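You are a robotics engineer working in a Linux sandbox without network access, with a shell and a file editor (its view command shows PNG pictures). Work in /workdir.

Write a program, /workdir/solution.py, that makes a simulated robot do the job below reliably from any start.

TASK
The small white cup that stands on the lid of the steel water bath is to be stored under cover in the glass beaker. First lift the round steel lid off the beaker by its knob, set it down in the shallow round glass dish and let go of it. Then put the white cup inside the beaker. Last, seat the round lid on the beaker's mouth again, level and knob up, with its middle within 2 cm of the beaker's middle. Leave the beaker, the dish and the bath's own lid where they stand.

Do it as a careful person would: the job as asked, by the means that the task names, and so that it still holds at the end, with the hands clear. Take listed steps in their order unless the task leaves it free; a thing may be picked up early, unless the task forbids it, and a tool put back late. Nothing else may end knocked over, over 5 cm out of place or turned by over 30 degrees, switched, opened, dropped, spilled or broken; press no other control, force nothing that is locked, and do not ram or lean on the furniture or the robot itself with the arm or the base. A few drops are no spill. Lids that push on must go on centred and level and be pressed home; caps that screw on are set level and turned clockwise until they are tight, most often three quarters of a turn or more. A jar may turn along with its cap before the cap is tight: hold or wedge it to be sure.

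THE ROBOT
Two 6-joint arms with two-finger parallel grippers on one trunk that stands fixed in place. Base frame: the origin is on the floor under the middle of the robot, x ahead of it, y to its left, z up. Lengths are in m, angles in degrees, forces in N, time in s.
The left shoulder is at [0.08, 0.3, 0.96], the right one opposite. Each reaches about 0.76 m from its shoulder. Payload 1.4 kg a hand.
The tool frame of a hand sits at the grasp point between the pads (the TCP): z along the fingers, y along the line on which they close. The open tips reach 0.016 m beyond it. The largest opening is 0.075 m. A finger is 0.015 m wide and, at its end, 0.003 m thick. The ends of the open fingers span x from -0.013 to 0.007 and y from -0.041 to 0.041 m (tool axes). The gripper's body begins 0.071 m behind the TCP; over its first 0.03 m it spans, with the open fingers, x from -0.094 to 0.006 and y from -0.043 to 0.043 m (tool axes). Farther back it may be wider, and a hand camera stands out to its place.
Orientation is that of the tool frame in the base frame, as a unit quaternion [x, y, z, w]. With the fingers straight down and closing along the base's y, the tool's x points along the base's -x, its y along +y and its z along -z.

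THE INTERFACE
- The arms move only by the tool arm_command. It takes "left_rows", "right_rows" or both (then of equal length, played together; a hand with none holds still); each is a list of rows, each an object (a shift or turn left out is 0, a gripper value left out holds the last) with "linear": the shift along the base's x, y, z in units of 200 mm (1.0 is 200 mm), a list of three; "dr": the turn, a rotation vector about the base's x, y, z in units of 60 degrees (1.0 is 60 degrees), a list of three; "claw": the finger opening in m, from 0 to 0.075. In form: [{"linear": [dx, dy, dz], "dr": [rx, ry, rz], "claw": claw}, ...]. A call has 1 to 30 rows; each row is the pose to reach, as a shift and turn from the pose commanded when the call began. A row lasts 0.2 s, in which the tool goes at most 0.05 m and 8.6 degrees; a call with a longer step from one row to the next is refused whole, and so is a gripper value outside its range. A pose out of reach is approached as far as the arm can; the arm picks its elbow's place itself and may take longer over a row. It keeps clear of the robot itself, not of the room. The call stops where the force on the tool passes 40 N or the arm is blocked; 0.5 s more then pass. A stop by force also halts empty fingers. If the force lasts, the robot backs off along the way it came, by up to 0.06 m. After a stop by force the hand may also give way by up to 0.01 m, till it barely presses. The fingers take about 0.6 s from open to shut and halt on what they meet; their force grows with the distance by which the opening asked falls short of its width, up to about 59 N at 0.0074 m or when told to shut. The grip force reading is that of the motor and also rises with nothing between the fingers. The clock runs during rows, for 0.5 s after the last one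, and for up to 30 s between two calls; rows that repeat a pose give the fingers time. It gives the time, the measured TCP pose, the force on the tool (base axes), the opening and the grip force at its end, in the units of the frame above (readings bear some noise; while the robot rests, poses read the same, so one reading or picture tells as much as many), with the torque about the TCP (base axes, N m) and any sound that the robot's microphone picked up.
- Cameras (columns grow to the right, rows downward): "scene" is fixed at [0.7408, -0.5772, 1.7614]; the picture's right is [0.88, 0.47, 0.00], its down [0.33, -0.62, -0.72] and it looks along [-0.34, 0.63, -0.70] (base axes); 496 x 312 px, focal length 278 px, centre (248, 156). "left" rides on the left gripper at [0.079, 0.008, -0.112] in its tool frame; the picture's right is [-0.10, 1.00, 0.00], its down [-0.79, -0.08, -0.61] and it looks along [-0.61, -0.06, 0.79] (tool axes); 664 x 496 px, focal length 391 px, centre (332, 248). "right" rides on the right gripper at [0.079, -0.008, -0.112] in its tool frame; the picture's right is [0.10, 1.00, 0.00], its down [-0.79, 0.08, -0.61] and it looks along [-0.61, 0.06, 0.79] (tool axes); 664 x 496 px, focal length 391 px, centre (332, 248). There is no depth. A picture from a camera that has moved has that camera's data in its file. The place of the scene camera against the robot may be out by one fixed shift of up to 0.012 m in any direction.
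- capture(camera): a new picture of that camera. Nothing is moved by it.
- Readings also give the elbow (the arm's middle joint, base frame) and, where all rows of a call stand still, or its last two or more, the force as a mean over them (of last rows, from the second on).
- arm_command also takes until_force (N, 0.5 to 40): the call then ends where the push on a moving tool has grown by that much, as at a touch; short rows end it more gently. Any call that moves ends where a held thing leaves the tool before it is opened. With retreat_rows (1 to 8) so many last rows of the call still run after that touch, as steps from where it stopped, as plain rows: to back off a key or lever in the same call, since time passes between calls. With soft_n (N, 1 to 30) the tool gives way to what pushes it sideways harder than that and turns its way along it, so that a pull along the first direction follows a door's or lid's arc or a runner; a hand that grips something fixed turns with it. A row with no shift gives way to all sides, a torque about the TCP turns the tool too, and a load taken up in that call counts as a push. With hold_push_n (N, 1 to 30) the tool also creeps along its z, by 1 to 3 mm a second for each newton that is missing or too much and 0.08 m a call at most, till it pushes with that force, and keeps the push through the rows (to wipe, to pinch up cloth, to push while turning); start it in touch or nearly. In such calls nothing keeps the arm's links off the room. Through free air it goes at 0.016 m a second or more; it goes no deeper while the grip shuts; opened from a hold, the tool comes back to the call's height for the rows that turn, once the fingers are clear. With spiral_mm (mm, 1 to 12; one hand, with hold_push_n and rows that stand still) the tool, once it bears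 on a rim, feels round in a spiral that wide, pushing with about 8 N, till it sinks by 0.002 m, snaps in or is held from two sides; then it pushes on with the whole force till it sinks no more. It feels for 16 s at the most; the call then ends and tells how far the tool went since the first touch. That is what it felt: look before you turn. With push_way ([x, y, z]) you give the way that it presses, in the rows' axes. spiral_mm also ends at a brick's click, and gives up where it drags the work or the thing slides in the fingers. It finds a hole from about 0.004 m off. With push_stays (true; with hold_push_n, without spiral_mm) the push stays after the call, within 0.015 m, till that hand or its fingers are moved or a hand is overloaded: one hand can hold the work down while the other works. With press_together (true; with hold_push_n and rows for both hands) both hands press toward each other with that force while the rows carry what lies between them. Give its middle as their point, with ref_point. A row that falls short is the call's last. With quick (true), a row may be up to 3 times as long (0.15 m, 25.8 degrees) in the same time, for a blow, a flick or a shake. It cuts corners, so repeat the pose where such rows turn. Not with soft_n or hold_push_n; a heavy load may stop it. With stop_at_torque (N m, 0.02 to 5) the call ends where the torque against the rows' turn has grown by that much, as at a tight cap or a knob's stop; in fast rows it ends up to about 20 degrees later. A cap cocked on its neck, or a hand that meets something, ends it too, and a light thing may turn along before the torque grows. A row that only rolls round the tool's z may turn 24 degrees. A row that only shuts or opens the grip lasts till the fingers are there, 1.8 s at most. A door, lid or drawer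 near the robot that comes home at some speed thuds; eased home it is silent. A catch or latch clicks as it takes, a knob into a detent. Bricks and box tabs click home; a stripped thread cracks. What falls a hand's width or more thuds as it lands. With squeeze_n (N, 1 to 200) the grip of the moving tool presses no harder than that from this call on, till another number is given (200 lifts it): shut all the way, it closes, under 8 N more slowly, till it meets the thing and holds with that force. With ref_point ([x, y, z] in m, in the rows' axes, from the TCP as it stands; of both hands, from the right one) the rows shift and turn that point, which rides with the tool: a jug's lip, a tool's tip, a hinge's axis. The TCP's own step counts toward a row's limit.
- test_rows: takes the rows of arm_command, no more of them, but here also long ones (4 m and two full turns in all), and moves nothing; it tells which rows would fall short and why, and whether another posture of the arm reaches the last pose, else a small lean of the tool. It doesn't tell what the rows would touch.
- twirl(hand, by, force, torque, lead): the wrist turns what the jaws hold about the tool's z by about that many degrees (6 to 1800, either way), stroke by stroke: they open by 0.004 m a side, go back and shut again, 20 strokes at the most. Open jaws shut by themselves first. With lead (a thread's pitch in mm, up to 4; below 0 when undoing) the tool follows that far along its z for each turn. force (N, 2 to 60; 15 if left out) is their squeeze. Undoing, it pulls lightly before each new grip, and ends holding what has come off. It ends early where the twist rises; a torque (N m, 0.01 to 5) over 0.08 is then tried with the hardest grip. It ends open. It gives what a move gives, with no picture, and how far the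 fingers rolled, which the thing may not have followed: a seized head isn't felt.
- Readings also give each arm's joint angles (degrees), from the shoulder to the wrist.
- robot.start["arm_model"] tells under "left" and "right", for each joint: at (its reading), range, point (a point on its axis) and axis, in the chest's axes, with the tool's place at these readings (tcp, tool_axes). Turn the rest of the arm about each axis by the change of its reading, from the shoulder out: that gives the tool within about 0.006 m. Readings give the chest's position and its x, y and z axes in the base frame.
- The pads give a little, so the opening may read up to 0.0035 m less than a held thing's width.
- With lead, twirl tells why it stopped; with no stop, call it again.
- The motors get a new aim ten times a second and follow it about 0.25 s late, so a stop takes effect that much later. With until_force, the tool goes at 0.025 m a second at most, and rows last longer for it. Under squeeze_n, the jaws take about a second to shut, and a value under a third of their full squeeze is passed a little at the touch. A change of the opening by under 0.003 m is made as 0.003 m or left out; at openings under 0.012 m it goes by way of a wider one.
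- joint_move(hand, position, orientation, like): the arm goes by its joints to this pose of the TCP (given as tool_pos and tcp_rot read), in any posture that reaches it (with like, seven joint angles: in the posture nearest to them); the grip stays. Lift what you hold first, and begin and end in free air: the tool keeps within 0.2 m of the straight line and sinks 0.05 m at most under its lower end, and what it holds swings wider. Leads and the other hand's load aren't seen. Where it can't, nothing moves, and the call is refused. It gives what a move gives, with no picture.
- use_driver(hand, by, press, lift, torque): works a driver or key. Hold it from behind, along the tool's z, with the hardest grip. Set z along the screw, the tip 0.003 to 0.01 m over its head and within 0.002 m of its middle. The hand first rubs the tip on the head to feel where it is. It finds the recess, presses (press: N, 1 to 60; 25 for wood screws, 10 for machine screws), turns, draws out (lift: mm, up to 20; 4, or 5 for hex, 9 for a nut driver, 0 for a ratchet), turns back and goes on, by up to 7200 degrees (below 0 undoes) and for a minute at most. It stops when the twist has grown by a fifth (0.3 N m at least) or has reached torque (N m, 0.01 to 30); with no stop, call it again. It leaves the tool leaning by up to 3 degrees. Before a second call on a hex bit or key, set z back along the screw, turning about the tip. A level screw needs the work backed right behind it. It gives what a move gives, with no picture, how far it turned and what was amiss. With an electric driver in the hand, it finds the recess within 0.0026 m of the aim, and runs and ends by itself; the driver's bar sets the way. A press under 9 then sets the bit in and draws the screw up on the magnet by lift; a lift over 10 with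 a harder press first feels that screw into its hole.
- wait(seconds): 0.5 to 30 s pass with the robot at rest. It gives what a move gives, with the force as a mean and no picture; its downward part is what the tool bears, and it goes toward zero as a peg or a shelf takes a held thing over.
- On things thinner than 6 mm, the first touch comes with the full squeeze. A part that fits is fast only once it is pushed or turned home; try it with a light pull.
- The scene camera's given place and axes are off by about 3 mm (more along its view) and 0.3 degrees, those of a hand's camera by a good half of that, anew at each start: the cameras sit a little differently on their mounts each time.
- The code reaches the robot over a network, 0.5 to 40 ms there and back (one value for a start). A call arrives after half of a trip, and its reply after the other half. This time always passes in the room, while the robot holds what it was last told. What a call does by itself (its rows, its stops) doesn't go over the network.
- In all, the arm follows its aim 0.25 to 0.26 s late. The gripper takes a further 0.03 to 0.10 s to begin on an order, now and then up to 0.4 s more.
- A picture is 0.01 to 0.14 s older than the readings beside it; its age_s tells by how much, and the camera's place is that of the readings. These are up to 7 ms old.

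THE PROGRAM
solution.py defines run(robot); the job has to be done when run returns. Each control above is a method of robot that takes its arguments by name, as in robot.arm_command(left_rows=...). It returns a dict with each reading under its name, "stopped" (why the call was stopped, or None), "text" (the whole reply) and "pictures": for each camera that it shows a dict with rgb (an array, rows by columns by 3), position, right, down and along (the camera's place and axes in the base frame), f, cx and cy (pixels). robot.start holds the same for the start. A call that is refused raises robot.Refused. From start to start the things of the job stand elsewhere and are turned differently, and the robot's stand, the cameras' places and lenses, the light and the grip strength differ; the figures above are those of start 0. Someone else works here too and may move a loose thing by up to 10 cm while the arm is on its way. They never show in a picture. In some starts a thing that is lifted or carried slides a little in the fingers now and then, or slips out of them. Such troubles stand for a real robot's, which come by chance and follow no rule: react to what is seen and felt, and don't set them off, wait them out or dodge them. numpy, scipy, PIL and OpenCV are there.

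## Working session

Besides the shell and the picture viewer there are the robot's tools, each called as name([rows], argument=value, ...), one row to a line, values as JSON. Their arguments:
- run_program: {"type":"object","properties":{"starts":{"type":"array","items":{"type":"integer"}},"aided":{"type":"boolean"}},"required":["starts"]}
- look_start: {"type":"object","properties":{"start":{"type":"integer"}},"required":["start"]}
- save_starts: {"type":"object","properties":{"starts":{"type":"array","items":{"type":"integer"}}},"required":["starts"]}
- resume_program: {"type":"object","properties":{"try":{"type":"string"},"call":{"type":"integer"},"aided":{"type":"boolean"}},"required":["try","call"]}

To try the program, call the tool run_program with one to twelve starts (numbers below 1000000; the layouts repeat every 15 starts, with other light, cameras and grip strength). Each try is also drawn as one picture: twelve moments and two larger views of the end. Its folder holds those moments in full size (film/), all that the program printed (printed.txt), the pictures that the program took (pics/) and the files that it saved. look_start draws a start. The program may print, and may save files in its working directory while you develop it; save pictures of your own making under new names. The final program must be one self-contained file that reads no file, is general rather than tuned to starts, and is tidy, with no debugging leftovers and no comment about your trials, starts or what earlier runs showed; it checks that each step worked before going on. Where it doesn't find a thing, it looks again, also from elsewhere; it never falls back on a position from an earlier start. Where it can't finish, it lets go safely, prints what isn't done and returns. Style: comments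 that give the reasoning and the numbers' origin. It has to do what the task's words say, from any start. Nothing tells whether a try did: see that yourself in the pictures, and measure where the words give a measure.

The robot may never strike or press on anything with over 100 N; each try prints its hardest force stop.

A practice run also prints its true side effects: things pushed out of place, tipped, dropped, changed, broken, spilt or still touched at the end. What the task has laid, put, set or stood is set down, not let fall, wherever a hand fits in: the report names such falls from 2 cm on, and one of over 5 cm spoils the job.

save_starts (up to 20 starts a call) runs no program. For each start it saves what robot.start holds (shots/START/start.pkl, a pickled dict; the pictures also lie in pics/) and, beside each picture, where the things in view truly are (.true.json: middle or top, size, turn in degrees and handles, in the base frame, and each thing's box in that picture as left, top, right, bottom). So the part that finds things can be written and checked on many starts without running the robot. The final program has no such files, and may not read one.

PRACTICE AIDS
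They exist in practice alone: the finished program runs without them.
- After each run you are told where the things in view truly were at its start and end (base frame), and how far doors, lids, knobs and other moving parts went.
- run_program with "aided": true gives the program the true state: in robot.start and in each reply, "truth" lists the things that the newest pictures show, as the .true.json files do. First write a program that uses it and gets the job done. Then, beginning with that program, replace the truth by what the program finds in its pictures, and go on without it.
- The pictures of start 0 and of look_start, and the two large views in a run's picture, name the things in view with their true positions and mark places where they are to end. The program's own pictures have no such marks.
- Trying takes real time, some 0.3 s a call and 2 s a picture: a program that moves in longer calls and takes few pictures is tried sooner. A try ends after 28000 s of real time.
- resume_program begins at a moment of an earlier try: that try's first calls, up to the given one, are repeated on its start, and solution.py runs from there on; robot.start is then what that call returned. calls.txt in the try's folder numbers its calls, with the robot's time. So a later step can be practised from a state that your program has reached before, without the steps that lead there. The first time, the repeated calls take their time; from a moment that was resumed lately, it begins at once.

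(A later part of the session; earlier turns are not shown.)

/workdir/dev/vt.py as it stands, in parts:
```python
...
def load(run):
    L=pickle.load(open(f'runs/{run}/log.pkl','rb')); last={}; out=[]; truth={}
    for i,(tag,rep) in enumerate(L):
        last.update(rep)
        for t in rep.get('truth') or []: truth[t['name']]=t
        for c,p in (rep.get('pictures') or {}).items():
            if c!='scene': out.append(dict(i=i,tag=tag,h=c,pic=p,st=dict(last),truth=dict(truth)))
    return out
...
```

```bash
cd /workdir && cat build.sh && cat src/a_head.py src/b_vision.py
```

```text
#!/bin/sh
# build.sh [final]
cd /workdir; cat src/a_head.py src/b_vision.py src/c_arm.py src/d_job.py > dev/core.py
if [ "$1" = final ]; then cp dev/core.py solution.py; else cat dev/core.py dev/wrap.py > solution.py; fi
python -c "import ast;ast.parse(open('/workdir/solution.py').read())"
"""Stores the white cup under cover in the glass beaker."""

import itertools

import cv2
import numpy as np
from scipy.spatial.transform import Rotation

UP = np.array([0.0, 0.0, 1.0])

BENCH = 0.900
BATH_TOP = 1.187
BEAKER_RIM = BENCH + 0.095
DISH_RIM = BENCH + 0.014
GLASS_FLOOR = BENCH + 0.003
BEAKER_BORE = 0.0315
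CUP_HEIGHT, CUP_RADIUS = 0.021, 0.015
KNOB_HEIGHT = 0.022

FINGER = np.array([[6.9, 14.8, -30.0], [6.5, 7.5, -11.7], [6.2, 2.7, 16.3],
                   [5.4, 0.1, 16.3], [-7.6, 0.0, 14.6], [-33.7, 0.9, -18.0]]) / 1000
FINGER_ROOT = np.array([[7.0, 27.0, -54.0], [-56.0, 1.0, -46.0]]) / 1000


class Trouble(Exception):
    """A step did not work out; it may be tried again."""


def turn(vector):
    return cv2.Rodrigues(np.asarray(vector, float))[0]


def turn_between(new, old):
    return Rotation.from_matrix(new @ old.T).as_rotvec()


def attitude(yaw, pitch, lean=0.0):
    yaw, pitch, lean = np.radians([yaw, pitch, lean])
    return turn([0, 0, yaw]) @ turn([lean, 0, 0]) @ turn([0, -pitch, 0]) @ np.diag([-1.0, 1.0, -1.0])


def heading(yaw):
    return np.array([np.cos(np.radians(yaw)), np.sin(np.radians(yaw)), 0.0])


def unit(vectors):
    return vectors / np.linalg.norm(vectors, axis=-1, keepdims=True)


def apart(a, b):
    return np.linalg.norm((a - b)[..., :2], axis=-1)


def grid(*ranges):
    return np.stack(np.meshgrid(*ranges, indexing="ij"), -1).reshape(-1, len(ranges))


def climb(rate, start, steps):
    pattern = grid(*[[0.0, -1.0, 1.0]] * len(steps)) @ steps
    scale = 1.0
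    for _ in range(60):
        trials = start + scale * pattern
        scores = rate(trials)
        best = np.argmax(scores)
        start = trials[best]
        if best == 0:
            scale /= 2
            if scale < 0.1:
                break
    return start, scores[best]


EDGE, RISE, FALL, DARK, LIGHT = range(5)


def arc(radius, height, first, last, kind, count):
    angle = np.radians(first + (last - first) * (np.arange(count) + 0.5) / count)
    cos, sin, zero = np.cos(angle), np.sin(angle), np.zeros(count)
    return np.c_[radius * cos, radius * sin, zero + height, -sin, cos, zero, zero + kind]


def line(start, end, kind, count):
    start, end = np.array(start, float), np.array(end, float)
    points = start + ((np.arange(count) + 0.5) / count)[:, None] * (end - start)
    return np.c_[points, np.tile([*(end - start), kind], (count, 1))]


def flanks(low_radius, low, high_radius, high, kind, count):
    foot, top = np.array([0.1 * low_radius, low_radius, low]), np.array([0.1 * high_radius, high_radius, high])
    return np.vstack([line(foot, top, kind, count), line(top * [1, -1, 1], foot * [1, -1, 1], kind, count)])


DISH = arc(0.0435, -0.0005, 0, 360, DARK, 56)
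BEAKER = np.vstack([arc(0.0352, -0.0016, -105, 105, RISE, 20), arc(0.0336, -0.0008, -105, 105, FALL, 20),
                    arc(0.0344, -0.0008, 105, 255, DARK, 16)])
LID = np.vstack([arc(0.0337, 0.004, 60, 300, EDGE, 28), arc(0.0337, 0.004, -60, 60, LIGHT, 8),
                 arc(0.034, 0.0003, -80, 80, EDGE, 12), arc(0.0268, 0.0077, -100, 100, EDGE, 8),
                 arc(0.0064, 0.0084, -80, 80, EDGE, 4), flanks(0.0046, 0.009, 0.0046, 0.015, EDGE, 3),
                 flanks(0.01, 0.02, 0.01, 0.024, EDGE, 2), arc(0.0092, 0.0252, 110, 250, EDGE, 7),
                 arc(0.0085, 0.0178, -70, 70, EDGE, 5)])
COVERED_BEAKER = np.vstack([LID, BEAKER[:40]])
CUP = np.vstack([arc(0.0134, 0.021, 0, 360, LIGHT, 20), flanks(0.0149, 0.017, 0.0149, 0.0205, FALL, 3),
                 flanks(0.0117, 0.002, 0.0131, 0.016, EDGE, 8), arc(0.0117, 0.0, -75, 75, RISE, 10),
                 arc(0.0149, 0.0172, -75, 75, FALL, 10)])


class View:
    def __init__(self, picture, pos, rot, eye, eye_axes, width):
        self.grey = cv2.cvtColor(picture["rgb"], cv2.COLOR_RGB2GRAY)
        self.focal, self.middle = picture["f"], np.array([picture["cx"], picture["cy"]]) - 0.5
        self.pos, self.rot, self.width = pos, rot, width
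        self.origin, self.axes = pos + rot @ eye, rot @ eye_axes
        hidden = np.zeros(self.grey.shape, np.uint8)
        for sign in (1, -1):
            corners = np.vstack([FINGER_ROOT[:1], FINGER, FINGER_ROOT[1:]]) + [0, width / 2, 0]
            pixels = self.project(pos + (corners * [1, sign, 1]) @ rot.T)
            cv2.fillPoly(hidden, [pixels.round().astype(np.int32)], 1)
        hidden[int(self.project(pos + rot @ [0.007, 0, -0.05])[1]):] = 1
        self.free = (1 - cv2.dilate(hidden, np.ones((7, 7), np.uint8))).astype(np.float32)
        self.filtered = {}

    def project(self, points):
        local = (points - self.origin) @ self.axes
        return local[..., :2] / np.maximum(local[..., 2:], 1e-3) * self.focal + self.middle

    def rays(self, pixels):
        flat = (pixels - self.middle) / self.focal
        return np.concatenate([flat, np.ones_like(flat[..., :1])], -1) @ self.axes.T

    def straight_edges(self):
        found = cv2.createLineSegmentDetector().detect(self.grey)[0]
        ends = np.zeros((0, 2, 2)) if found is None else found.reshape(-1, 2, 2).astype(float)
        length = np.linalg.norm(ends[:, 0] - ends[:, 1], axis=1)
        column, row = ends.mean(1).astype(int).T
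        keep = (length > 18) & (cv2.erode(self.free, np.ones((15, 15)))[row, column] > 0)
        rays = self.rays(ends[keep])
        return unit(np.cross(rays[:, 0], rays[:, 1])) @ self.rot, np.minimum(length[keep], 120)

    def slopes(self, blur):
        if blur not in self.filtered:
            smooth = cv2.GaussianBlur(self.grey.astype(np.float32), (0, 0), blur)
            first = [cv2.Sobel(smooth, -1, *order, scale=blur / 8) for order in ((1, 0), (0, 1))]
            second = [cv2.Sobel(smooth, -1, *order, scale=blur ** 2 / 4) for order in ((2, 0), (1, 1), (0, 2))]
            self.filtered[blur] = cv2.merge(first + second + [self.free])
        return self.filtered[blur]

    def respond(self, outline, places, frames, blur, faint):
        frames, outline = (frames @ self.axes).astype(np.float32), outline.astype(np.float32)
        points = outline[:, :3] @ frames + ((places - self.origin) @ self.axes).astype(np.float32)[:, None]
        ways = outline[:, 3:6] @ frames
        depth = np.maximum(points[..., 2], 1e-3)
        x, y = points[..., 0] / depth, points[..., 1] / depth
        nx, ny = y * ways[..., 2] - ways[..., 1], ways[..., 0] - x * ways[..., 2]
        size = np.hypot(nx, ny) + 1e-9
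        nx, ny = nx / size, ny / size
        focal, column, row = np.float32([self.focal, *self.middle])
        seen = cv2.remap(self.slopes(blur), x * focal + column, y * focal + row, cv2.INTER_LINEAR)
        gx, gy, gxx, gxy, gyy, free = np.moveaxis(seen, -1, 0)
        across = gx * nx + gy * ny
        bend = gxx * nx * nx + 2 * gxy * nx * ny + gyy * ny * ny
        kind = outline[:, 6].astype(int)
        signal = np.where(kind >= DARK, bend, np.where(kind == EDGE, np.abs(across), across))
        signal = np.where((kind == FALL) | (kind == LIGHT), -signal, signal)
        clutter = np.where(kind >= DARK, np.abs(gxx + gyy - bend) + np.abs(across) / 2, np.abs(gy * nx - gx * ny))
        return (signal - clutter) / (np.abs(signal) + clutter + faint), free

    def facing(self, places, axes):
        axes = np.broadcast_to(axes, places.shape)
        side = unit(np.cross(axes, self.origin - places))
        return np.stack([np.cross(side, axes), side, axes], 1)

    def match(self, outline, places, axes=UP, blur=1.1, faint=3.0):
        frames, scores = self.facing(places, axes), []
        for first in range(0, len(places), 200):
            value, free = self.respond(outline, places[first:first + 200], frames[first:first + 200], blur, faint)
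            scores.append((value * free).sum(1) / np.maximum(free.sum(1), 0.65 * len(outline)))
        return np.concatenate(scores)

    def pixel_steps(self, outline, place):
        ray = place - self.origin
        distance = np.linalg.norm(ray)
        side = unit(np.cross(ray, UP))
        steps = [side, np.cross(ray, side) / distance, ray / np.abs(outline[:, :2]).max()]
        return np.array(steps) * distance / self.focal

    def fit(self, outline, seed, height):
        steps = self.pixel_steps(outline, seed)

        def rate(places):
            return self.match(outline, places) - 0.01 * ((places[:, 2] - height) / 0.004) ** 2

        trials = seed + grid(np.arange(-4, 5), np.arange(-4, 5), np.arange(-3, 4)) @ steps
        return climb(rate, trials[np.argmax(rate(trials))], steps / 2)

    def search(self, outline, height, allowed):
        rows, columns = self.grey.shape
        rays = self.rays(grid(np.arange(0.0, columns, 3), np.arange(-30.0, 0.7 * rows, 3)))
        rays = rays[rays[:, 2] * (height - self.origin[2]) > 1e-6]
        places = self.origin + rays * ((height - self.origin[2]) / rays[:, 2:])
        places = places[allowed(places)]
        if len(places) == 0:
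            return None, 0.0
        scores, fits = self.match(outline, places, blur=1.8, faint=2.0), []
        pixels = self.project(places)
        for _ in range(5):
            best = np.argmax(scores)
            fits.append(self.fit(outline, places[best], height))
            scores[np.linalg.norm(pixels - pixels[best], axis=1) < 8] = -1
        return max(fits, key=lambda found: found[1])

    def fit_held(self, outline, place, axis, pivot):
        """pivot: height on the thing's axis about which it may have tilted."""
        hinge = place + axis * pivot
        tilts = unit(np.array([np.cross(self.rot[:, 1], axis), self.rot[:, 1]]))

        def unpack(trials):
            axes = unit(axis + trials[:, 3:] @ tilts)
            return trials[:, :3] - axes * pivot, axes

        def rater(blur):
            def rate(trials):
                moved = np.linalg.norm(trials[:, :3] - hinge, axis=1) / 0.006
                tilted = np.linalg.norm(trials[:, 3:], axis=1) / 0.15
                return self.match(outline, *unpack(trials), blur=blur) - 0.01 * (moved ** 2 + tilted ** 2)
            return rate

        steps = np.diag([0, 0, 0, 1, 1]) / self.focal * 0.14 / np.abs(outline[:, :2]).max()
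        steps[:3, :3] = self.pixel_steps(outline, hinge)
        trials = np.r_[hinge, 0, 0] + grid(np.arange(-6, 7, 3), np.arange(-24, 25, 3), np.arange(-3, 4, 1.5),
                                           np.arange(-12, 13, 3), [0]) @ steps
        scores = rater(1.8)(trials)
        fits = [climb(rater(1.1), trials[i], steps) for i in np.argsort(-scores)[:3]]
        best, score = max(fits, key=lambda found: found[1])
        places, axes = unpack(best[None])
        return places[0], axes[0], score


def camera_shift(views):
    def rater(blur):
        def rate(shifts):
            total = 0.0
            for view in views:
                parts = []
                for sign, kind in ((1, RISE), (-1, FALL)):
                    corners = (FINGER + [0, view.width / 2, 0]) * [1, sign, 1]
                    parts += [line(a, b, kind, n) for a, b, n in zip(corners, corners[1:], (6, 12, 2, 6, 8))]
                frames = np.broadcast_to(view.rot.T, (len(shifts), 3, 3))
                total += view.respond(np.vstack(parts), view.pos - shifts @ view.rot.T, frames, blur, 15.0)[0].mean(1)
            return total / len(views)
        return rate

    trials = grid(*[np.arange(-0.0075, 0.008, 0.0015)] * 3)
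    steps = views[0].axes.T @ views[0].rot * [[0.0004], [0.0004], [0.001]]
    rough, _ = climb(rater(2.0), trials[np.argmax(rater(2.0)(trials))], steps)
    return climb(rater(1.0), rough, steps / 2)
```

```bash
cd /workdir && cat src/c_arm.py src/d_job.py dev/wrap.py && ls . dev
```

```text
class Arm:
    def __init__(self, robot, side):
        self.robot, self.side = robot, side
        start = robot.start
        model = start["arm_model"][side]
        self.real = [i for i, axis in enumerate(model["axis"]) if np.any(axis)]
        chest = np.array(start["chest position"])
        self.zero = np.radians(model["at"])[self.real]
        self.limits = np.radians(model["range"])[self.real]
        self.pivots = np.array(model["point"])[self.real] + chest
        self.axes = unit(np.array(model["axis"])[self.real])
        self.tool_pos = np.array(model["tcp"]) + chest
        self.tool_rot = Rotation.from_matrix(np.array(model["tool_axes"]).T).as_matrix()
        self.offset, self.anchor, self.slack = np.zeros(6), np.zeros(3), np.zeros(6)
        self.read(start)
        self.home = self.joints
        picture = start["pictures"][side]
        self.eye = self.rot.T @ (picture["position"] - self.pos)
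        camera = Rotation.from_matrix(np.array([picture[key] for key in ("right", "down", "along")]).T)
        self.eye_axes = self.rot.T @ camera.as_matrix()

    def forward(self, joints):
        rot, shift, pivots, axes = np.eye(3), np.zeros(3), [], []
        for pivot, axis, angle in zip(self.pivots, self.axes, joints - self.zero):
            pivots.append(rot @ pivot + shift)
            axes.append(rot @ axis)
            rot = rot @ turn(axis * angle)
            shift = pivots[-1] - rot @ pivot
        pos = rot @ self.tool_pos + shift
        return pos, rot @ self.tool_rot, np.hstack([np.cross(axes, pos - pivots), axes]).T

    def inverse(self, pos, rot, joints):
        for _ in range(30):
            at, facing, jacobian = self.forward(joints)
            error = np.r_[pos - at, turn_between(rot, facing)]
            if np.abs(error).max() < 2e-5:
                break
            step = np.linalg.solve(jacobian.T @ jacobian + 1e-5 * np.eye(6), jacobian.T @ error)
            joints = joints + step / max(1.0, np.abs(step).max() / 0.3)
            joints[2] = max(joints[2], np.radians(16))
        return joints

    def pose(self, joints):
        pos, rot, _ = self.forward(joints + self.offset)
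        return pos - self.anchor, rot

    def solve(self, pos, rot, joints):
        return self.inverse(pos + self.anchor, rot, joints + self.offset) - self.offset

    def reaches(self, pos, rot, elbow=27):
        joints = self.solve(pos, rot, self.joints)
        margin = np.radians(3)
        return (np.linalg.norm(self.pose(joints)[0] - pos) < 0.001 and joints[2] > np.radians(elbow)
                and np.all((joints > self.limits[:, 0] + margin) & (joints < self.limits[:, 1] - margin)))

    def steepest(self, points, yaw, least, most, lean=0.0):
        for pitch in range(least, most + 1):
            if all(self.reaches(point, attitude(yaw, pitch, lean)) for point in points):
                return pitch
        raise Trouble("out of the %s arm's reach" % self.side)

    def azimuth(self, point):
        x, y, _ = point - self.pivots[0]
        return np.degrees(np.arctan2(y, x))

    def read(self, reply):
        pos = np.array(reply[self.side + "_tool_pos"])
        rot = Rotation.from_quat(reply[self.side + "_tcp_rot"]).as_matrix()
        self.joints = self.inverse(pos, rot, np.radians(reply[self.side + "_joint angles"])[self.real])
        self.pos, self.rot = self.pose(self.joints)
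        self.width = reply[self.side + "_width"]

    def send(self, rows, **options):
        reply = self.robot.arm_command(**{self.side + "_rows": rows}, **options)
        self.read(reply)
        if reply["stopped"]:
            self.slack = np.zeros(6)
            raise Trouble("the %s arm stopped: %s" % (self.side, reply["stopped"]))

    def move(self, pos, rot=None, step=0.035):
        shift, swing = pos - self.pos, turn_between(self.rot if rot is None else rot, self.rot)
        count = int(max(1, np.ceil(np.linalg.norm(shift) / step), np.ceil(np.linalg.norm(swing) / np.radians(6))))
        count = min(count, 29)
        from_pos, from_rot, _ = self.forward(self.joints + self.slack)
        joints, rows = self.joints, []
        for share in np.arange(1, count + 1) / count:
            goal = self.solve(self.pos + shift * share, turn(swing * share) @ self.rot, joints)
            stretch = apart(self.pos + shift * share, self.pivots[0])
            play = np.radians([0.14, 1.15 * stretch, 0.25, 0.28, 0.15, 0.2])
            moving = np.abs(goal - joints) > np.radians(0.06) / count
            self.slack = np.where(moving, np.sign(goal - joints) * play, self.slack)
            joints = goal
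            to_pos, to_rot, _ = self.forward(joints + self.slack)
            rows.append({"linear": ((to_pos - from_pos) / 0.2).tolist(),
                         "dr": (np.degrees(turn_between(to_rot, from_rot)) / 60).tolist()})
        self.send(rows + rows[-1:])

    def settle(self, pos, rot, step=0.008, tolerance=0.0013, tries=4):
        for _ in range(tries):
            self.move(pos, rot, step)
            if np.linalg.norm(pos - self.pos) < tolerance:
                break
        return np.linalg.norm(pos - self.pos)

    def grip(self, width, **options):
        self.send([{"claw": float(width)}], **options)

    def shoot(self):
        return self.robot.capture(camera=self.side)["pictures"][self.side], self.joints, self.width

    def view(self, shot):
        picture, joints, width = shot
        return View(picture, *self.pose(joints), self.eye, self.eye_axes, width)

    def look(self):
        return self.view(self.shoot())

    def calibrate(self, shots):
        shift, score = camera_shift([self.view(shot) for shot in shots])
        if score < 0.3:
            raise Trouble("the %s camera does not show its fingers" % self.side)
        self.eye = self.eye + shift
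        edges = [(shot[1], *self.view(shot).straight_edges()) for shot in shots]

        def rater(spread):
            def rate(offsets):
                votes = 0.0
                for joints, normals, lengths in edges:
                    _, rot, jacobian = self.forward(joints)
                    turns = [Rotation.from_rotvec(offsets[:, [i]] * jacobian[3:, 3 + i]) for i in range(3)]
                    rots = (turns[0] * turns[1] * turns[2]).as_matrix() @ rot
                    miss = np.abs(rots @ normals.T).min(1)
                    votes += np.exp(-(miss / spread) ** 2 / 2) @ lengths
                return votes
            return rate

        trials = grid(*[np.radians(np.arange(-9.0, 9.5))] * 3)
        best = trials[np.argmax(np.concatenate([rater(0.014)(some) for some in np.array_split(trials, 60)]))]
        best, _ = climb(rater(0.008), best, np.radians(0.5) * np.eye(3))
        self.offset = np.r_[0, 0, 0, best]
        self.anchor = self.forward(self.home + self.offset)[0] - self.forward(self.home)[0]
        self.pos, self.rot = self.pose(self.joints)

def run(robot): pass

# ---- development wrapper ----
import pickle as _pk, traceback as _tb, sys as _sys, time as _time
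_LOG=[]; _TRUTH={}; _CLOCK=[0]
def _note(*a): _LOG.append(('note',_CLOCK[0],' '.join(str(np.round(x,4).tolist()) if isinstance(x,(np.ndarray,float,np.floating)) else str(x) for x in a)))
class _Proxy:
    def __init__(s,r):
        s._r=r; s.start=r.start; s.Refused=r.Refused; s._n=0; s._t(r.start); _LOG.append(('start',r.start))
    def _t(s,rep):
        for t in rep.get('truth') or []: _TRUTH[t['name']]=t
    def __getattr__(s,k):
        f=getattr(s._r,k)
        def g(**kw):
            rep=f(**kw); s._n+=1; s._t(rep); _CLOCK[0]=rep.get('clock',_CLOCK[0])
            _LOG.append(('call',s._n,k,kw,{a:b for a,b in rep.items() if a!='pictures'})); return rep
        return g
def _caller(n=2):
    f=_sys._getframe(n); o=[]
    while f and len(o)<3:
        if not f.f_code.co_name.startswith(('_','<')): o.append(f.f_code.co_name)
        f=f.f_back
    return '<'.join(o)
def _patch():
    v0=View.__init__
    def _init(s,*a):
        v0(s,*a); s.n=len(_LOG); _LOG.append(('view',s.n,a,dict(_TRUTH),_caller(),_CLOCK[0]))
    View.__init__=_init
    def _name(o): return [k for k,v in globals().items() if v is o][0]
    for nm in ('search','fit_held'):
        def mk(nm,f):
            def _g(s,o,*a,**k):
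                r=f(s,o,*a,**k); _LOG.append((nm,s.n,_name(o),[x for x in a if not callable(x)],r,_caller())); return r
            return _g
        setattr(View,nm,mk(nm,getattr(View,nm)))
    m0=Arm.move
    def _move(s,pos,rot=None,*a,**k):
        R=s.rot if rot is None else rot
        try: m0(s,pos,rot,*a,**k)
        finally: _LOG.append(('move',s.side,np.array(pos),R,s.pos,s.rot,s.joints,s.width,_caller()))
    Arm.move=_move
    c0=Arm.calibrate
    def _cal(s,shots):
        e=s.eye; c0(s,shots); _note('calib',s.side,np.degrees(s.offset[3:]).round(2),(s.eye-e)*1e3)
    Arm.calibrate=_cal
    t0=Trouble.__init__
    def _ti(s,*a): Exception.__init__(s,*a); _note('TROUBLE',*a,_caller())
    Trouble.__init__=_ti
_run=run
def run(robot):
    _patch()
    try: _run(_Proxy(robot))
    finally: _pk.dump(_LOG,open('log.pkl','wb'))
.:
build.sh
dev
pics
runs
shots
solution.py
src
start0

dev:
a.png
arm0.py
b.png
base.py
core.py
crop.png
crop.py
e1.py
e2.py
e3.py
f1.py
f2.py
fitplay.py
fitplay2.py
fr.py
kin.py
m0.png
m1.png
m2.png
m3.png
manh.py
mont.py
obs.pkl
sheet.py
t1.py
t2.py
t3.py
t4.py
t5.py
t6.py
t7.py
t8.py
t9.py
t_motion.py
tips.py
tri.py
util.py
views.pkl
vis0.py
vis1.py
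vt.py
wrap.py
z.py
zoom.py
```

View /workdir/start0/pics/000_scene.png

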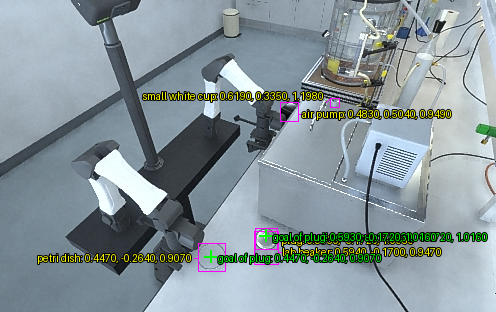

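```bash
cd /workdir && ls runs runs/* | head -80; ls shots | head -30; cat dev/vt.py; cat dev/t9.py; cat dev/sheet.py
```

```text
runs:
002_start1
003_start0
004_start0
005_start1
005_start10
005_start13
005_start4
005_start7
006_start0
006_start1
006_start2
007_start2

runs/002_start1:
pics

runs/003_start0:
calls.txt
film
film.png
log.pkl
pics
printed.txt
solution.py

runs/004_start0:
calls.txt
film
film.png
log.pkl
pics
printed.txt
solution.py

runs/005_start1:
calls.txt
film
film.png
log.pkl
pics
printed.txt
solution.py

runs/005_start10:
calls.txt
film
film.png
log.pkl
pics
printed.txt
solution.py

runs/005_start13:
calls.txt
film
film.png
log.pkl
pics
printed.txt
solution.py

runs/005_start4:
calls.txt
film
film.png
log.pkl
pics
printed.txt
solution.py

runs/005_start7:
calls.txt
film
film.png
log.pkl
pics
printed.txt
solution.py

0
1
10
11
12
13
14
2
3
4
5
6
7
8
9
import pickle,sys,glob
import numpy as np
np.set_printoptions(precision=2,suppress=True,linewidth=220,floatmode='fixed',sign=' ')
exec(open('dev/arm0.py').read()); exec(open('dev/vis0.py').read())
def load(run):
    L=pickle.load(open(f'runs/{run}/log.pkl','rb')); last={}; out=[]; truth={}
    for i,(tag,rep) in enumerate(L):
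        last.update(rep)
        for t in rep.get('truth') or []: truth[t['name']]=t
        for c,p in (rep.get('pictures') or {}).items():
            if c!='scene': out.append(dict(i=i,tag=tag,h=c,pic=p,st=dict(last),truth=dict(truth)))
    return out
def tool(s): return np.array(s['st'][s['h']+'_tool_pos']),Rotation.from_quat(s['st'][s['h']+'_tcp_rot']).as_matrix()
def mount(s):
    p,R=tool(s); pic=s['pic']; A=Rotation.from_matrix(np.array([pic['right'],pic['down'],pic['along']]).T).as_matrix()
    return R.T@(np.array(pic['position'])-p),R.T@A
def mkview(s,m,delta=np.eye(3),shift=np.zeros(3)):
    p,R=tool(s); R=R@delta
    return View(s['pic'],p+R@(m[0]+shift),R@m[1],p,R,s['st'][s['h']+'_width'],1 if s['h']=='right' else -1)
RUNS=['005_start1','005_start4','005_start7','005_start10','005_start13','004_start0']
exec(open('dev/vis1.py').read())
def prepared(run,h):
    T=[s for s in load(run) if s['h']==h]; m=mount(T[0]); T=T[1:]
    sh,sc=camera_shift([mkview(s,m) for s in T[:3]])
    D,_=square_up([mkview(s,m,shift=sh) for s in T[:3]])
    for s in T:
        d,_=square_up([mkview(s,m,D,sh)],False,0.7); s['v']=mkview(s,m,D@d,sh)
    return T,sh,sc
def overlay(v,outl,place,S=400,half=None,axis=UP,col=(0,0,255)):
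    F=v.facing(place[None],axis)[0]; uv=v.project(place+outl[:,:3]@F); c=(uv.max(0)+uv.min(0))/2; half=half or (uv.max(0)-uv.min(0)).max()*0.65
    k=S/2/half; M=np.array([[-k,0,S/2+c[0]*k],[0,-k,S/2+c[1]*k]])
    o=cv2.warpAffine(np.ascontiguousarray(v.rgb[...,::-1]),M,(S,S),flags=cv2.INTER_CUBIC)
    for p in uv@M[:,:2].T+M[:,2]: cv2.circle(o,(int(p[0]*16),int(p[1]*16)),20,col,-1,cv2.LINE_AA,4)
    return o
def sheet(ims,cols,f='dev/a.png'):
    ims=list(ims)
    while len(ims)%cols: ims.append(ims[0]*0)
    cv2.imwrite(f,np.vstack([np.hstack(ims[i:i+cols]) for i in range(0,len(ims),cols)]))
def label(im,t,row=0): cv2.putText(im,t,(3,14+15*row),0,0.45,(0,0,0),3); cv2.putText(im,t,(3,14+15*row),0,0.45,(0,255,255),1); return im
def views():
    D=pickle.load(open('dev/views.pkl','rb'))
    for k,T in D.items():
        for s in T: s['v']=View(*s['args'])
    return D
def foot(s,name):
    t=s['truth'][name]; return np.array([*t['centre'][:2],t['foot_top_z'][0]])
def refine(v,outl,seed,span=0.008,axis=UP):
    ray=seed-v.origin; d=np.linalg.norm(ray); ray/=d; px=d/v.f
    a=np.cross(ray,UP); a/=np.linalg.norm(a); B=np.array([a,np.cross(ray,a),ray]); size=np.abs(outl[:,:2]).max()
    def rater(blur,soft): return lambda P: v.match(outl,P,v.facing(P,axis),blur,soft)
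    n=np.arange(-span,span,2*px); dz=2*px*d/size; m=np.arange(-span,span+1e-9,min(dz,span/2))
    G=np.stack(np.meshgrid(n,n,m),-1).reshape(-1,3)@B+seed
    best=G[np.argmax(rater(1.6,2.0)(G))]
    return climb(rater(1.1,3.0),best,B*[[px],[px],[dz/2]])
import pickle,time,numpy as np
np.set_printoptions(precision=2,suppress=True,linewidth=220,floatmode='fixed',sign=' ')
exec(open('dev/core.py').read())
for run in ['005_start1','005_start4','005_start7','005_start10','005_start13']:
    L=pickle.load(open(f'runs/{run}/log.pkl','rb'))
    class R: start=L[0][1]
    for h in ('right','left'):
        a=Arm(R,h); shots=[]; truth={}
        for tag,rep in L:
            for t in rep.get('truth') or []: truth[t['name']]=t
            if h+'_width' in rep: a.read(rep)
            if tag!='start' and h in (rep.get('pictures') or {}): shots.append((rep['pictures'][h],a.joints,a.width))
        t=time.time(); a.calibrate(shots[:3] if h=='right' else [shots[0],shots[1],shots[7]]); print(run,h,np.degrees(a.offset[3:]),f'{time.time()-t:.1f}s')
        box=lambda P:(P[:,0]>0.3)&(P[:,0]<0.75)&(np.abs(P[:,1])<0.65)
        for nm,o,z in ((('plug',COVERED_BEAKER,BEAKER_RIM),('plug',LID,BEAKER_RIM),('petri dish',DISH,DISH_RIM)) if h=='right' else (('small white cup',CUP,BATH_TOP),)):
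            f=np.r_[truth[nm]['centre'][:2],z]; out=[]; t=time.time()
            for s in shots[:8 if h=='left' else 10]:
                p,sc=a.view(s).search(o,z,box)
                out.append('-' if p is None else (f'{sc:.2f}'+str(np.round((p-f)*1e3).astype(int).tolist()).replace(' ','') if np.linalg.norm(p-f)<0.03 else f'X{sc:.2f}'))
            print('   ',nm[:5],' '.join(out),f'{(time.time()-t)/10:.1f}s',flush=True)
import cv2, numpy as np, sys
# sheet.py out cols scale files...
out,cols,sc=sys.argv[1],int(sys.argv[2]),float(sys.argv[3]); ims=[]
for f in sys.argv[4:]:
    im=cv2.imread(f)
    if im.shape[0]==496: im=im[::-1,::-1].copy()
    else:
        c=np.zeros((496,664,3),np.uint8); r=cv2.resize(im,(664,int(664*im.shape[0]/im.shape[1]))); c[:min(496,len(r))]=r[:496]; im=c
    im=cv2.resize(im,None,fx=sc,fy=sc,interpolation=cv2.INTER_AREA if sc<1 else cv2.INTER_CUBIC)
    cv2.putText(im,f.split('/')[-1][:-4],(5,18),0,0.6,(0,255,255),2); ims.append(im)
while len(ims)%cols: ims.append(np.zeros_like(ims[0]))
cv2.imwrite(out,np.vstack([np.hstack(ims[i:i+cols]) for i in range(0,len(ims),cols)]))
```

```bash
cd /workdir && python - <<'E'
import json,glob,numpy as np
for s in range(15):
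    f=glob.glob(f'shots/{s}/pics/*scene*.true.json')[0]
    T=json.load(open(f))
    if s==0: print(json.dumps(T)[:1500])
    T=T if isinstance(T,list) else T.get('things',T)
    d={t['name']:t for t in T}
    print(s,{k[:9]:np.round(v['centre'],3).tolist() for k,v in d.items() if k in('small white cup','lab beaker','petri dish','steel bath lid')})
E
ls runs/005_start4/pics | head -60; cat runs/007_start2/solution.py | tail -70
```

```text
{"time_s": 0.0, "things": [{"name": "plug", "centre": [0.593, -0.172, 1.008], "size": [0.068, 0.068, 0.027], "yaw": -115.0, "tilt": 0, "foot_top_z": [0.995, 1.022], "handles": [[0.593, -0.172, 1.017]], "box": [255, 228, 277, 249]}, {"name": "petri dish", "centre": [0.447, -0.264, 0.907], "size": [0.088, 0.088, 0.014], "yaw": 127.0, "tilt": 0, "foot_top_z": [0.9, 0.914], "box": [198, 243, 225, 271]}, {"name": "small white cup", "centre": [0.619, 0.335, 1.198], "size": [0.03, 0.029, 0.021], "yaw": -90.0, "tilt": 0, "foot_top_z": [1.187, 1.208], "box": [330, 98, 339, 107]}, {"name": "lab beaker", "centre": [0.594, -0.17, 0.947], "size": [0.075, 0.071, 0.095], "yaw": -115.0, "tilt": 0, "foot_top_z": [0.9, 0.995], "box": [254, 231, 278, 264]}, {"name": "air pump", "centre": [0.483, 0.504, 0.949], "size": [0.237, 0.108, 0.098], "yaw": -15.0, "tilt": 0, "foot_top_z": [0.9, 0.998], "box": [280, 102, 298, 121]}, {"name": "outer rig lead", "centre": [0.384, 0.697, 0.781], "corners": [[0.449, 0.672, 0.558], [0.45, 0.814, 0.923], [0.45, 0.814, 0.923], [0.342, 0.678, 0.817]], "top_z": 0.923}]}
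0 {'petri dis': [0.447, -0.264, 0.907], 'small whi': [0.619, 0.335, 1.198], 'lab beake': [0.594, -0.17, 0.947]}
1 {'petri dis': [0.474, -0.405, 0.907], 'small whi': [0.619, 0.335, 1.198], 'lab beake': [0.465, -0.188, 0.947]}
2 {'petri dis': [0.534, -0.368, 0.907], 'small whi': [0.619, 0.335, 1.198], 'lab beake': [0.515, -0.158, 0.947]}
3 {'petri dis': [0.56, -0.372, 0.907], 'small whi': [0.619, 0.335, 1.198], 'lab beake': [0.554, -0.231, 0.947]}
4 {'petri dis': [0.373, -0.208, 0.907], 'small whi': [0.569, 0.385, 1.198], 'lab beake': [0.514, -0.089, 0.947], 'steel bat': [0.565, 0.21, 1.207]}
5 {'petri dis': [0.392, -0.236, 0.907], 'small whi': [0.569, 0.435, 1.198], 'lab beake': [0.528, -0.104, 0.947], 'steel bat': [0.565, 0.26, 1.207]}
6 {'petri dis': [0.596, -0.353, 0.907], 'small whi': [0.619, 0.335, 1.198], 'lab beake': [0.453, -0.246, 0.947]}
7 {'petri dis': [0.467, -0.498, 0.907], 'small whi': [0.619, 0.235, 1.198], 'lab beake': [0.514, -0.388, 0.947]}
8 {'petri dis': [0.579, -0.313, 0.907], 'small whi': [0.619, 0.335, 1.198], 'lab beake': [0.52, -0.13, 0.947]}
9 {'petri dis': [0.384, -0.216, 0.907], 'small whi': [0.569, 0.385, 1.198], 'lab beake': [0.502, -0.114, 0.947], 'steel bat': [0.565, 0.21, 1.207]}
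10 {'petri dis': [0.511, -0.297, 0.907], 'small whi': [0.619, 0.335, 1.198], 'lab beake': [0.468, -0.143, 0.947]}
11 {'petri dis': [0.433, -0.401, 0.907], 'small whi': [0.569, 0.285, 1.198], 'lab beake': [0.419, -0.169, 0.947], 'steel bat': [0.565, 0.11, 1.207]}
12 {'petri dis': [0.429, -0.439, 0.907], 'lab beake': [0.526, -0.301, 0.947], 'steel bat': [0.565, 0.11, 1.207]}
13 {'petri dis': [0.493, -0.346, 0.907], 'small whi': [0.569, 0.435, 1.198], 'lab beake': [0.46, -0.085, 0.947], 'steel bat': [0.565, 0.26, 1.207]}
14 {'petri dis': [0.472, -0.335, 0.907], 'small whi': [0.569, 0.385, 1.198], 'lab beake': [0.388, -0.16, 0.947], 'steel bat': [0.565, 0.21, 1.207]}
000_left.json
000_left.png
000_right.json
000_right.png
000_scene.json
000_scene.png
006_left.json
006_left.png
008_left.json
008_left.png
010_left.json
010_left.png
012_left.json
012_left.png
015_left.json
015_left.png
017_left.json
017_left.png
019_left.json
019_left.png
021_left.json
021_left.png
025_left.json
025_left.png
027_left.json
027_left.png
031_right.json
031_right.png
033_right.json
033_right.png
036_right.json
036_right.png
038_right.json
038_right.png
040_right.json
040_right.png
042_right.json
042_right.png
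045_right.json
045_right.png
047_right.json
047_right.png
049_right.json
049_right.png
052_right.json
052_right.png
            step = np.linalg.solve(jacobian.T @ jacobian + 1e-5 * np.eye(6), jacobian.T @ error)
            q = q + step / max(1.0, np.abs(step).max() / 0.3)
            q[2] = max(q[2], np.radians(15))
        return q

    def send(self, rows, **options):
        reply = self.robot.arm_command(**{self.side + "_rows": rows}, **options)
        self.read(reply)
        return reply

    def measure_play(self):
        pos, rot, jacobian = self.forward(self.q)
        swing = np.radians([2, 2, 2, 2, 2, 2])
        ends = []
        q0=self.q.copy()
        prev=np.zeros(6)
        for s in (1,-1,1):
            d=s*swing/2
            a=self.forward(q0+prev); b=self.forward(q0+d); prev=d
            rows=[{"linear": list((b[0]-a[0])*f / 0.2), "dr": list(np.degrees(turn_between(b[1],a[1]))*f / 60)} for f in (0.33,0.67,1,1)]
            self.send(rows); ends.append(self.q.copy())
        self.play=(swing-(ends[2]-ends[1]))/2
        self.slack=self.play.copy()

    def move(self, pos, rot, step=0.03, hold=1, **options):
        shift, swing = pos - self.pos, turn_between(rot, self.rot)
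        count = int(max(1, np.ceil(np.linalg.norm(shift) / step), np.ceil(np.degrees(np.linalg.norm(swing)) / 6)))
        start = self.forward(self.q + self.slack)
        q, slack, rows = self.q, self.slack, []
        for share in np.arange(1, count + 1) / count:
            new = self.inverse(self.pos + shift * share, turn(swing * share) @ self.rot, q)
            slack = np.where(np.abs(new - q) > np.radians(0.04)/count, np.sign(new - q) * self.play, slack)
            q = new
            at, facing, _ = self.forward(q + slack)
            rows.append({"linear": list((at - start[0]) / 0.2), "dr": list(np.degrees(turn_between(facing, start[1])) / 60)})
        q0=self.q
        reply = self.send(rows + rows[-1:] * hold, **options)
        self.dbg=(q0,q,self.q,self.slack,slack)
        self.slack = np.clip(slack + q - self.q, -self.play, self.play)
        return reply
import pickle
def run(robot):
    np.set_printoptions(precision=2,suppress=True,linewidth=200)
    rng=np.random.default_rng(0); L=[]
    a=Arm(robot,'right'); cmd=[a.pos.copy(),a.rot.copy(),a.q.copy()]
    def to(p,R,n,hold,tag):
        sh=p-cmd[0]; sw=turn_between(R,cmd[1])
        rows=[{"linear":list(sh*f/0.2),"dr":list(np.degrees(sw)*f/60)} for f in list(np.arange(1,n+1)/n)+[1]*hold]
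        r=a.send(rows); cmd[0]=p; cmd[1]=R; cmd[2]=a.inverse(p,R,a.q); L.append((tag,cmd[2],a.q,a.pos-p,r['clock'],r['right_joint angles'],r['right_wrist_force']))
    def toq(q,tag,n=1,hold=1):
        p,R,_=a.forward(q); to(p,R,n,hold,tag)
    def wait():
        r=robot.wait(seconds=1.0); a.read(r); L.append(('wait',cmd[2],a.q,a.pos-cmd[0],r['clock'],r['right_joint angles'],r['right_wrist_force']))
    to(np.array([a.pos[0]-0.02,a.pos[1],1.025]),a.rot,5,1,'up')
    to(np.array([0.40,-0.3,1.08]),attitude(0,30),6,1,'mid')
    to(np.array([0.56,-0.42,1.05]),attitude(0,45),6,1,'go'); wait(); wait()
    for s in [1]*7+[-1]*9:
        toq(cmd[2]+s*np.radians([0.25,0.3,-0.3,0.3,0.25,0.25]),'stair')
    wait()
    for s in (1,-1):
        toq(cmd[2]+s*np.radians([2,2,-2,2,2,2]),'big',3); wait()
    for s in (1,-1):
        toq(cmd[2]+s*np.radians([2,2,-2,2,2,2]),'slow',10); wait()
    for s in (1,-1):
        toq(cmd[2]+s*np.radians([2,2,-2,2,2,2]),'fast',1); wait()
    for s in (1,-1,-1,1):
        toq(cmd[2]+s*np.radians([0,0,3,0,0,0]),'j3',3)
    for s in (1,-1,-1,1):
        toq(cmd[2]+s*np.radians([0,3,0,0,0,0]),'j2',3)
    pickle.dump(L,open('log.pkl','wb'))
```

```bash
cd /workdir && P=runs/005_start4/pics; python dev/sheet.py dev/a.png 4 0.6 $P/006_left.png $P/010_left.png $P/015_left.png $P/019_left.png $P/025_left.png $P/027_left.png $P/031_right.png $P/033_right.png $P/036_right.png $P/040_right.png $P/045_right.png $P/052_right.png; sed -n '/^def run/,$p' runs/005_start4/solution.py
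```

```text
def run(robot):
    b=Bot(robot); up=np.array([0,0,1.])
    def T(n):
        t=b.truth[n]; return np.array(t['centre'])
    try:
        for h in ('right','left'):
            p,R=b.pose(h); rep=b.go(h,[p[0]-0.02,p[1],1.025],tag='up')
        b.go('left',[0.27,0.3,1.15],ori(0,45),tag='view')
        b.go('left',[0.33,0.30,1.32],ori(0,64),tag='view'); b.cap('left')
        C=T('small white cup')
        for d,y,z,yaw,pit in ((0.2,0,0.10,0,62),(0.14,0,0.07,0,62),(0.10,0,0.06,0,70),(0.06,-0.005,0.06,0,70),(0.07,0,0.055,-10,66),(0.1,-0.1,0.08,10,66),(0.2,-0.05,0.10,20,60)):
            b.go('left',C+[-d,y,z],ori(yaw,pit),claw=0.04,tag='cup'); b.cap('left')
        b.go('left',[0.3,0.3,1.2],ori(0,55),tag='back')
        b.go('left',[0.32,0.1,1.08],ori(-40,45),tag='back'); b.cap('left')
        b.go('left',[0.33,0.05,1.0],ori(-20,66),tag='low'); b.cap('left')
        b.go('left',[0.3,0.3,1.1],ori(0,45),tag='back')
        for yaw in (-25,0,30):
            a=np.radians(yaw); b.go('right',[0.06+0.27*np.cos(a),-0.3+0.27*np.sin(a),1.12],ori(yaw,27),tag='survey',claw=0.075); b.cap('right')
        K=T('plug')+[0,0,0.009]; D=T('petri dish')
        for d,z,dy,pit in ((0.12,0.07,0,30),(0.06,0.05,0,35),(0.03,0.04,0,42),(0.02,0.03,15,45),(0.04,0.05,-15,40)):
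            a=np.radians(az('right',K)); b.go('right',K+[-d*np.cos(a),-d*np.sin(a),z],ori(az('right',K)+dy,pit),claw=0.05,tag='lid'); b.cap('right')
        a=np.radians(az('right',D))
        b.go('right',D+[-0.08*np.cos(a),-0.08*np.sin(a),0.16],ori(az('right',D),25),tag='dish'); b.cap('right')
        b.go('right',D+[-0.02*np.cos(a),-0.02*np.sin(a),0.08],ori(az('right',D),30),tag='dish'); b.cap('right')
    finally: b.save()
```

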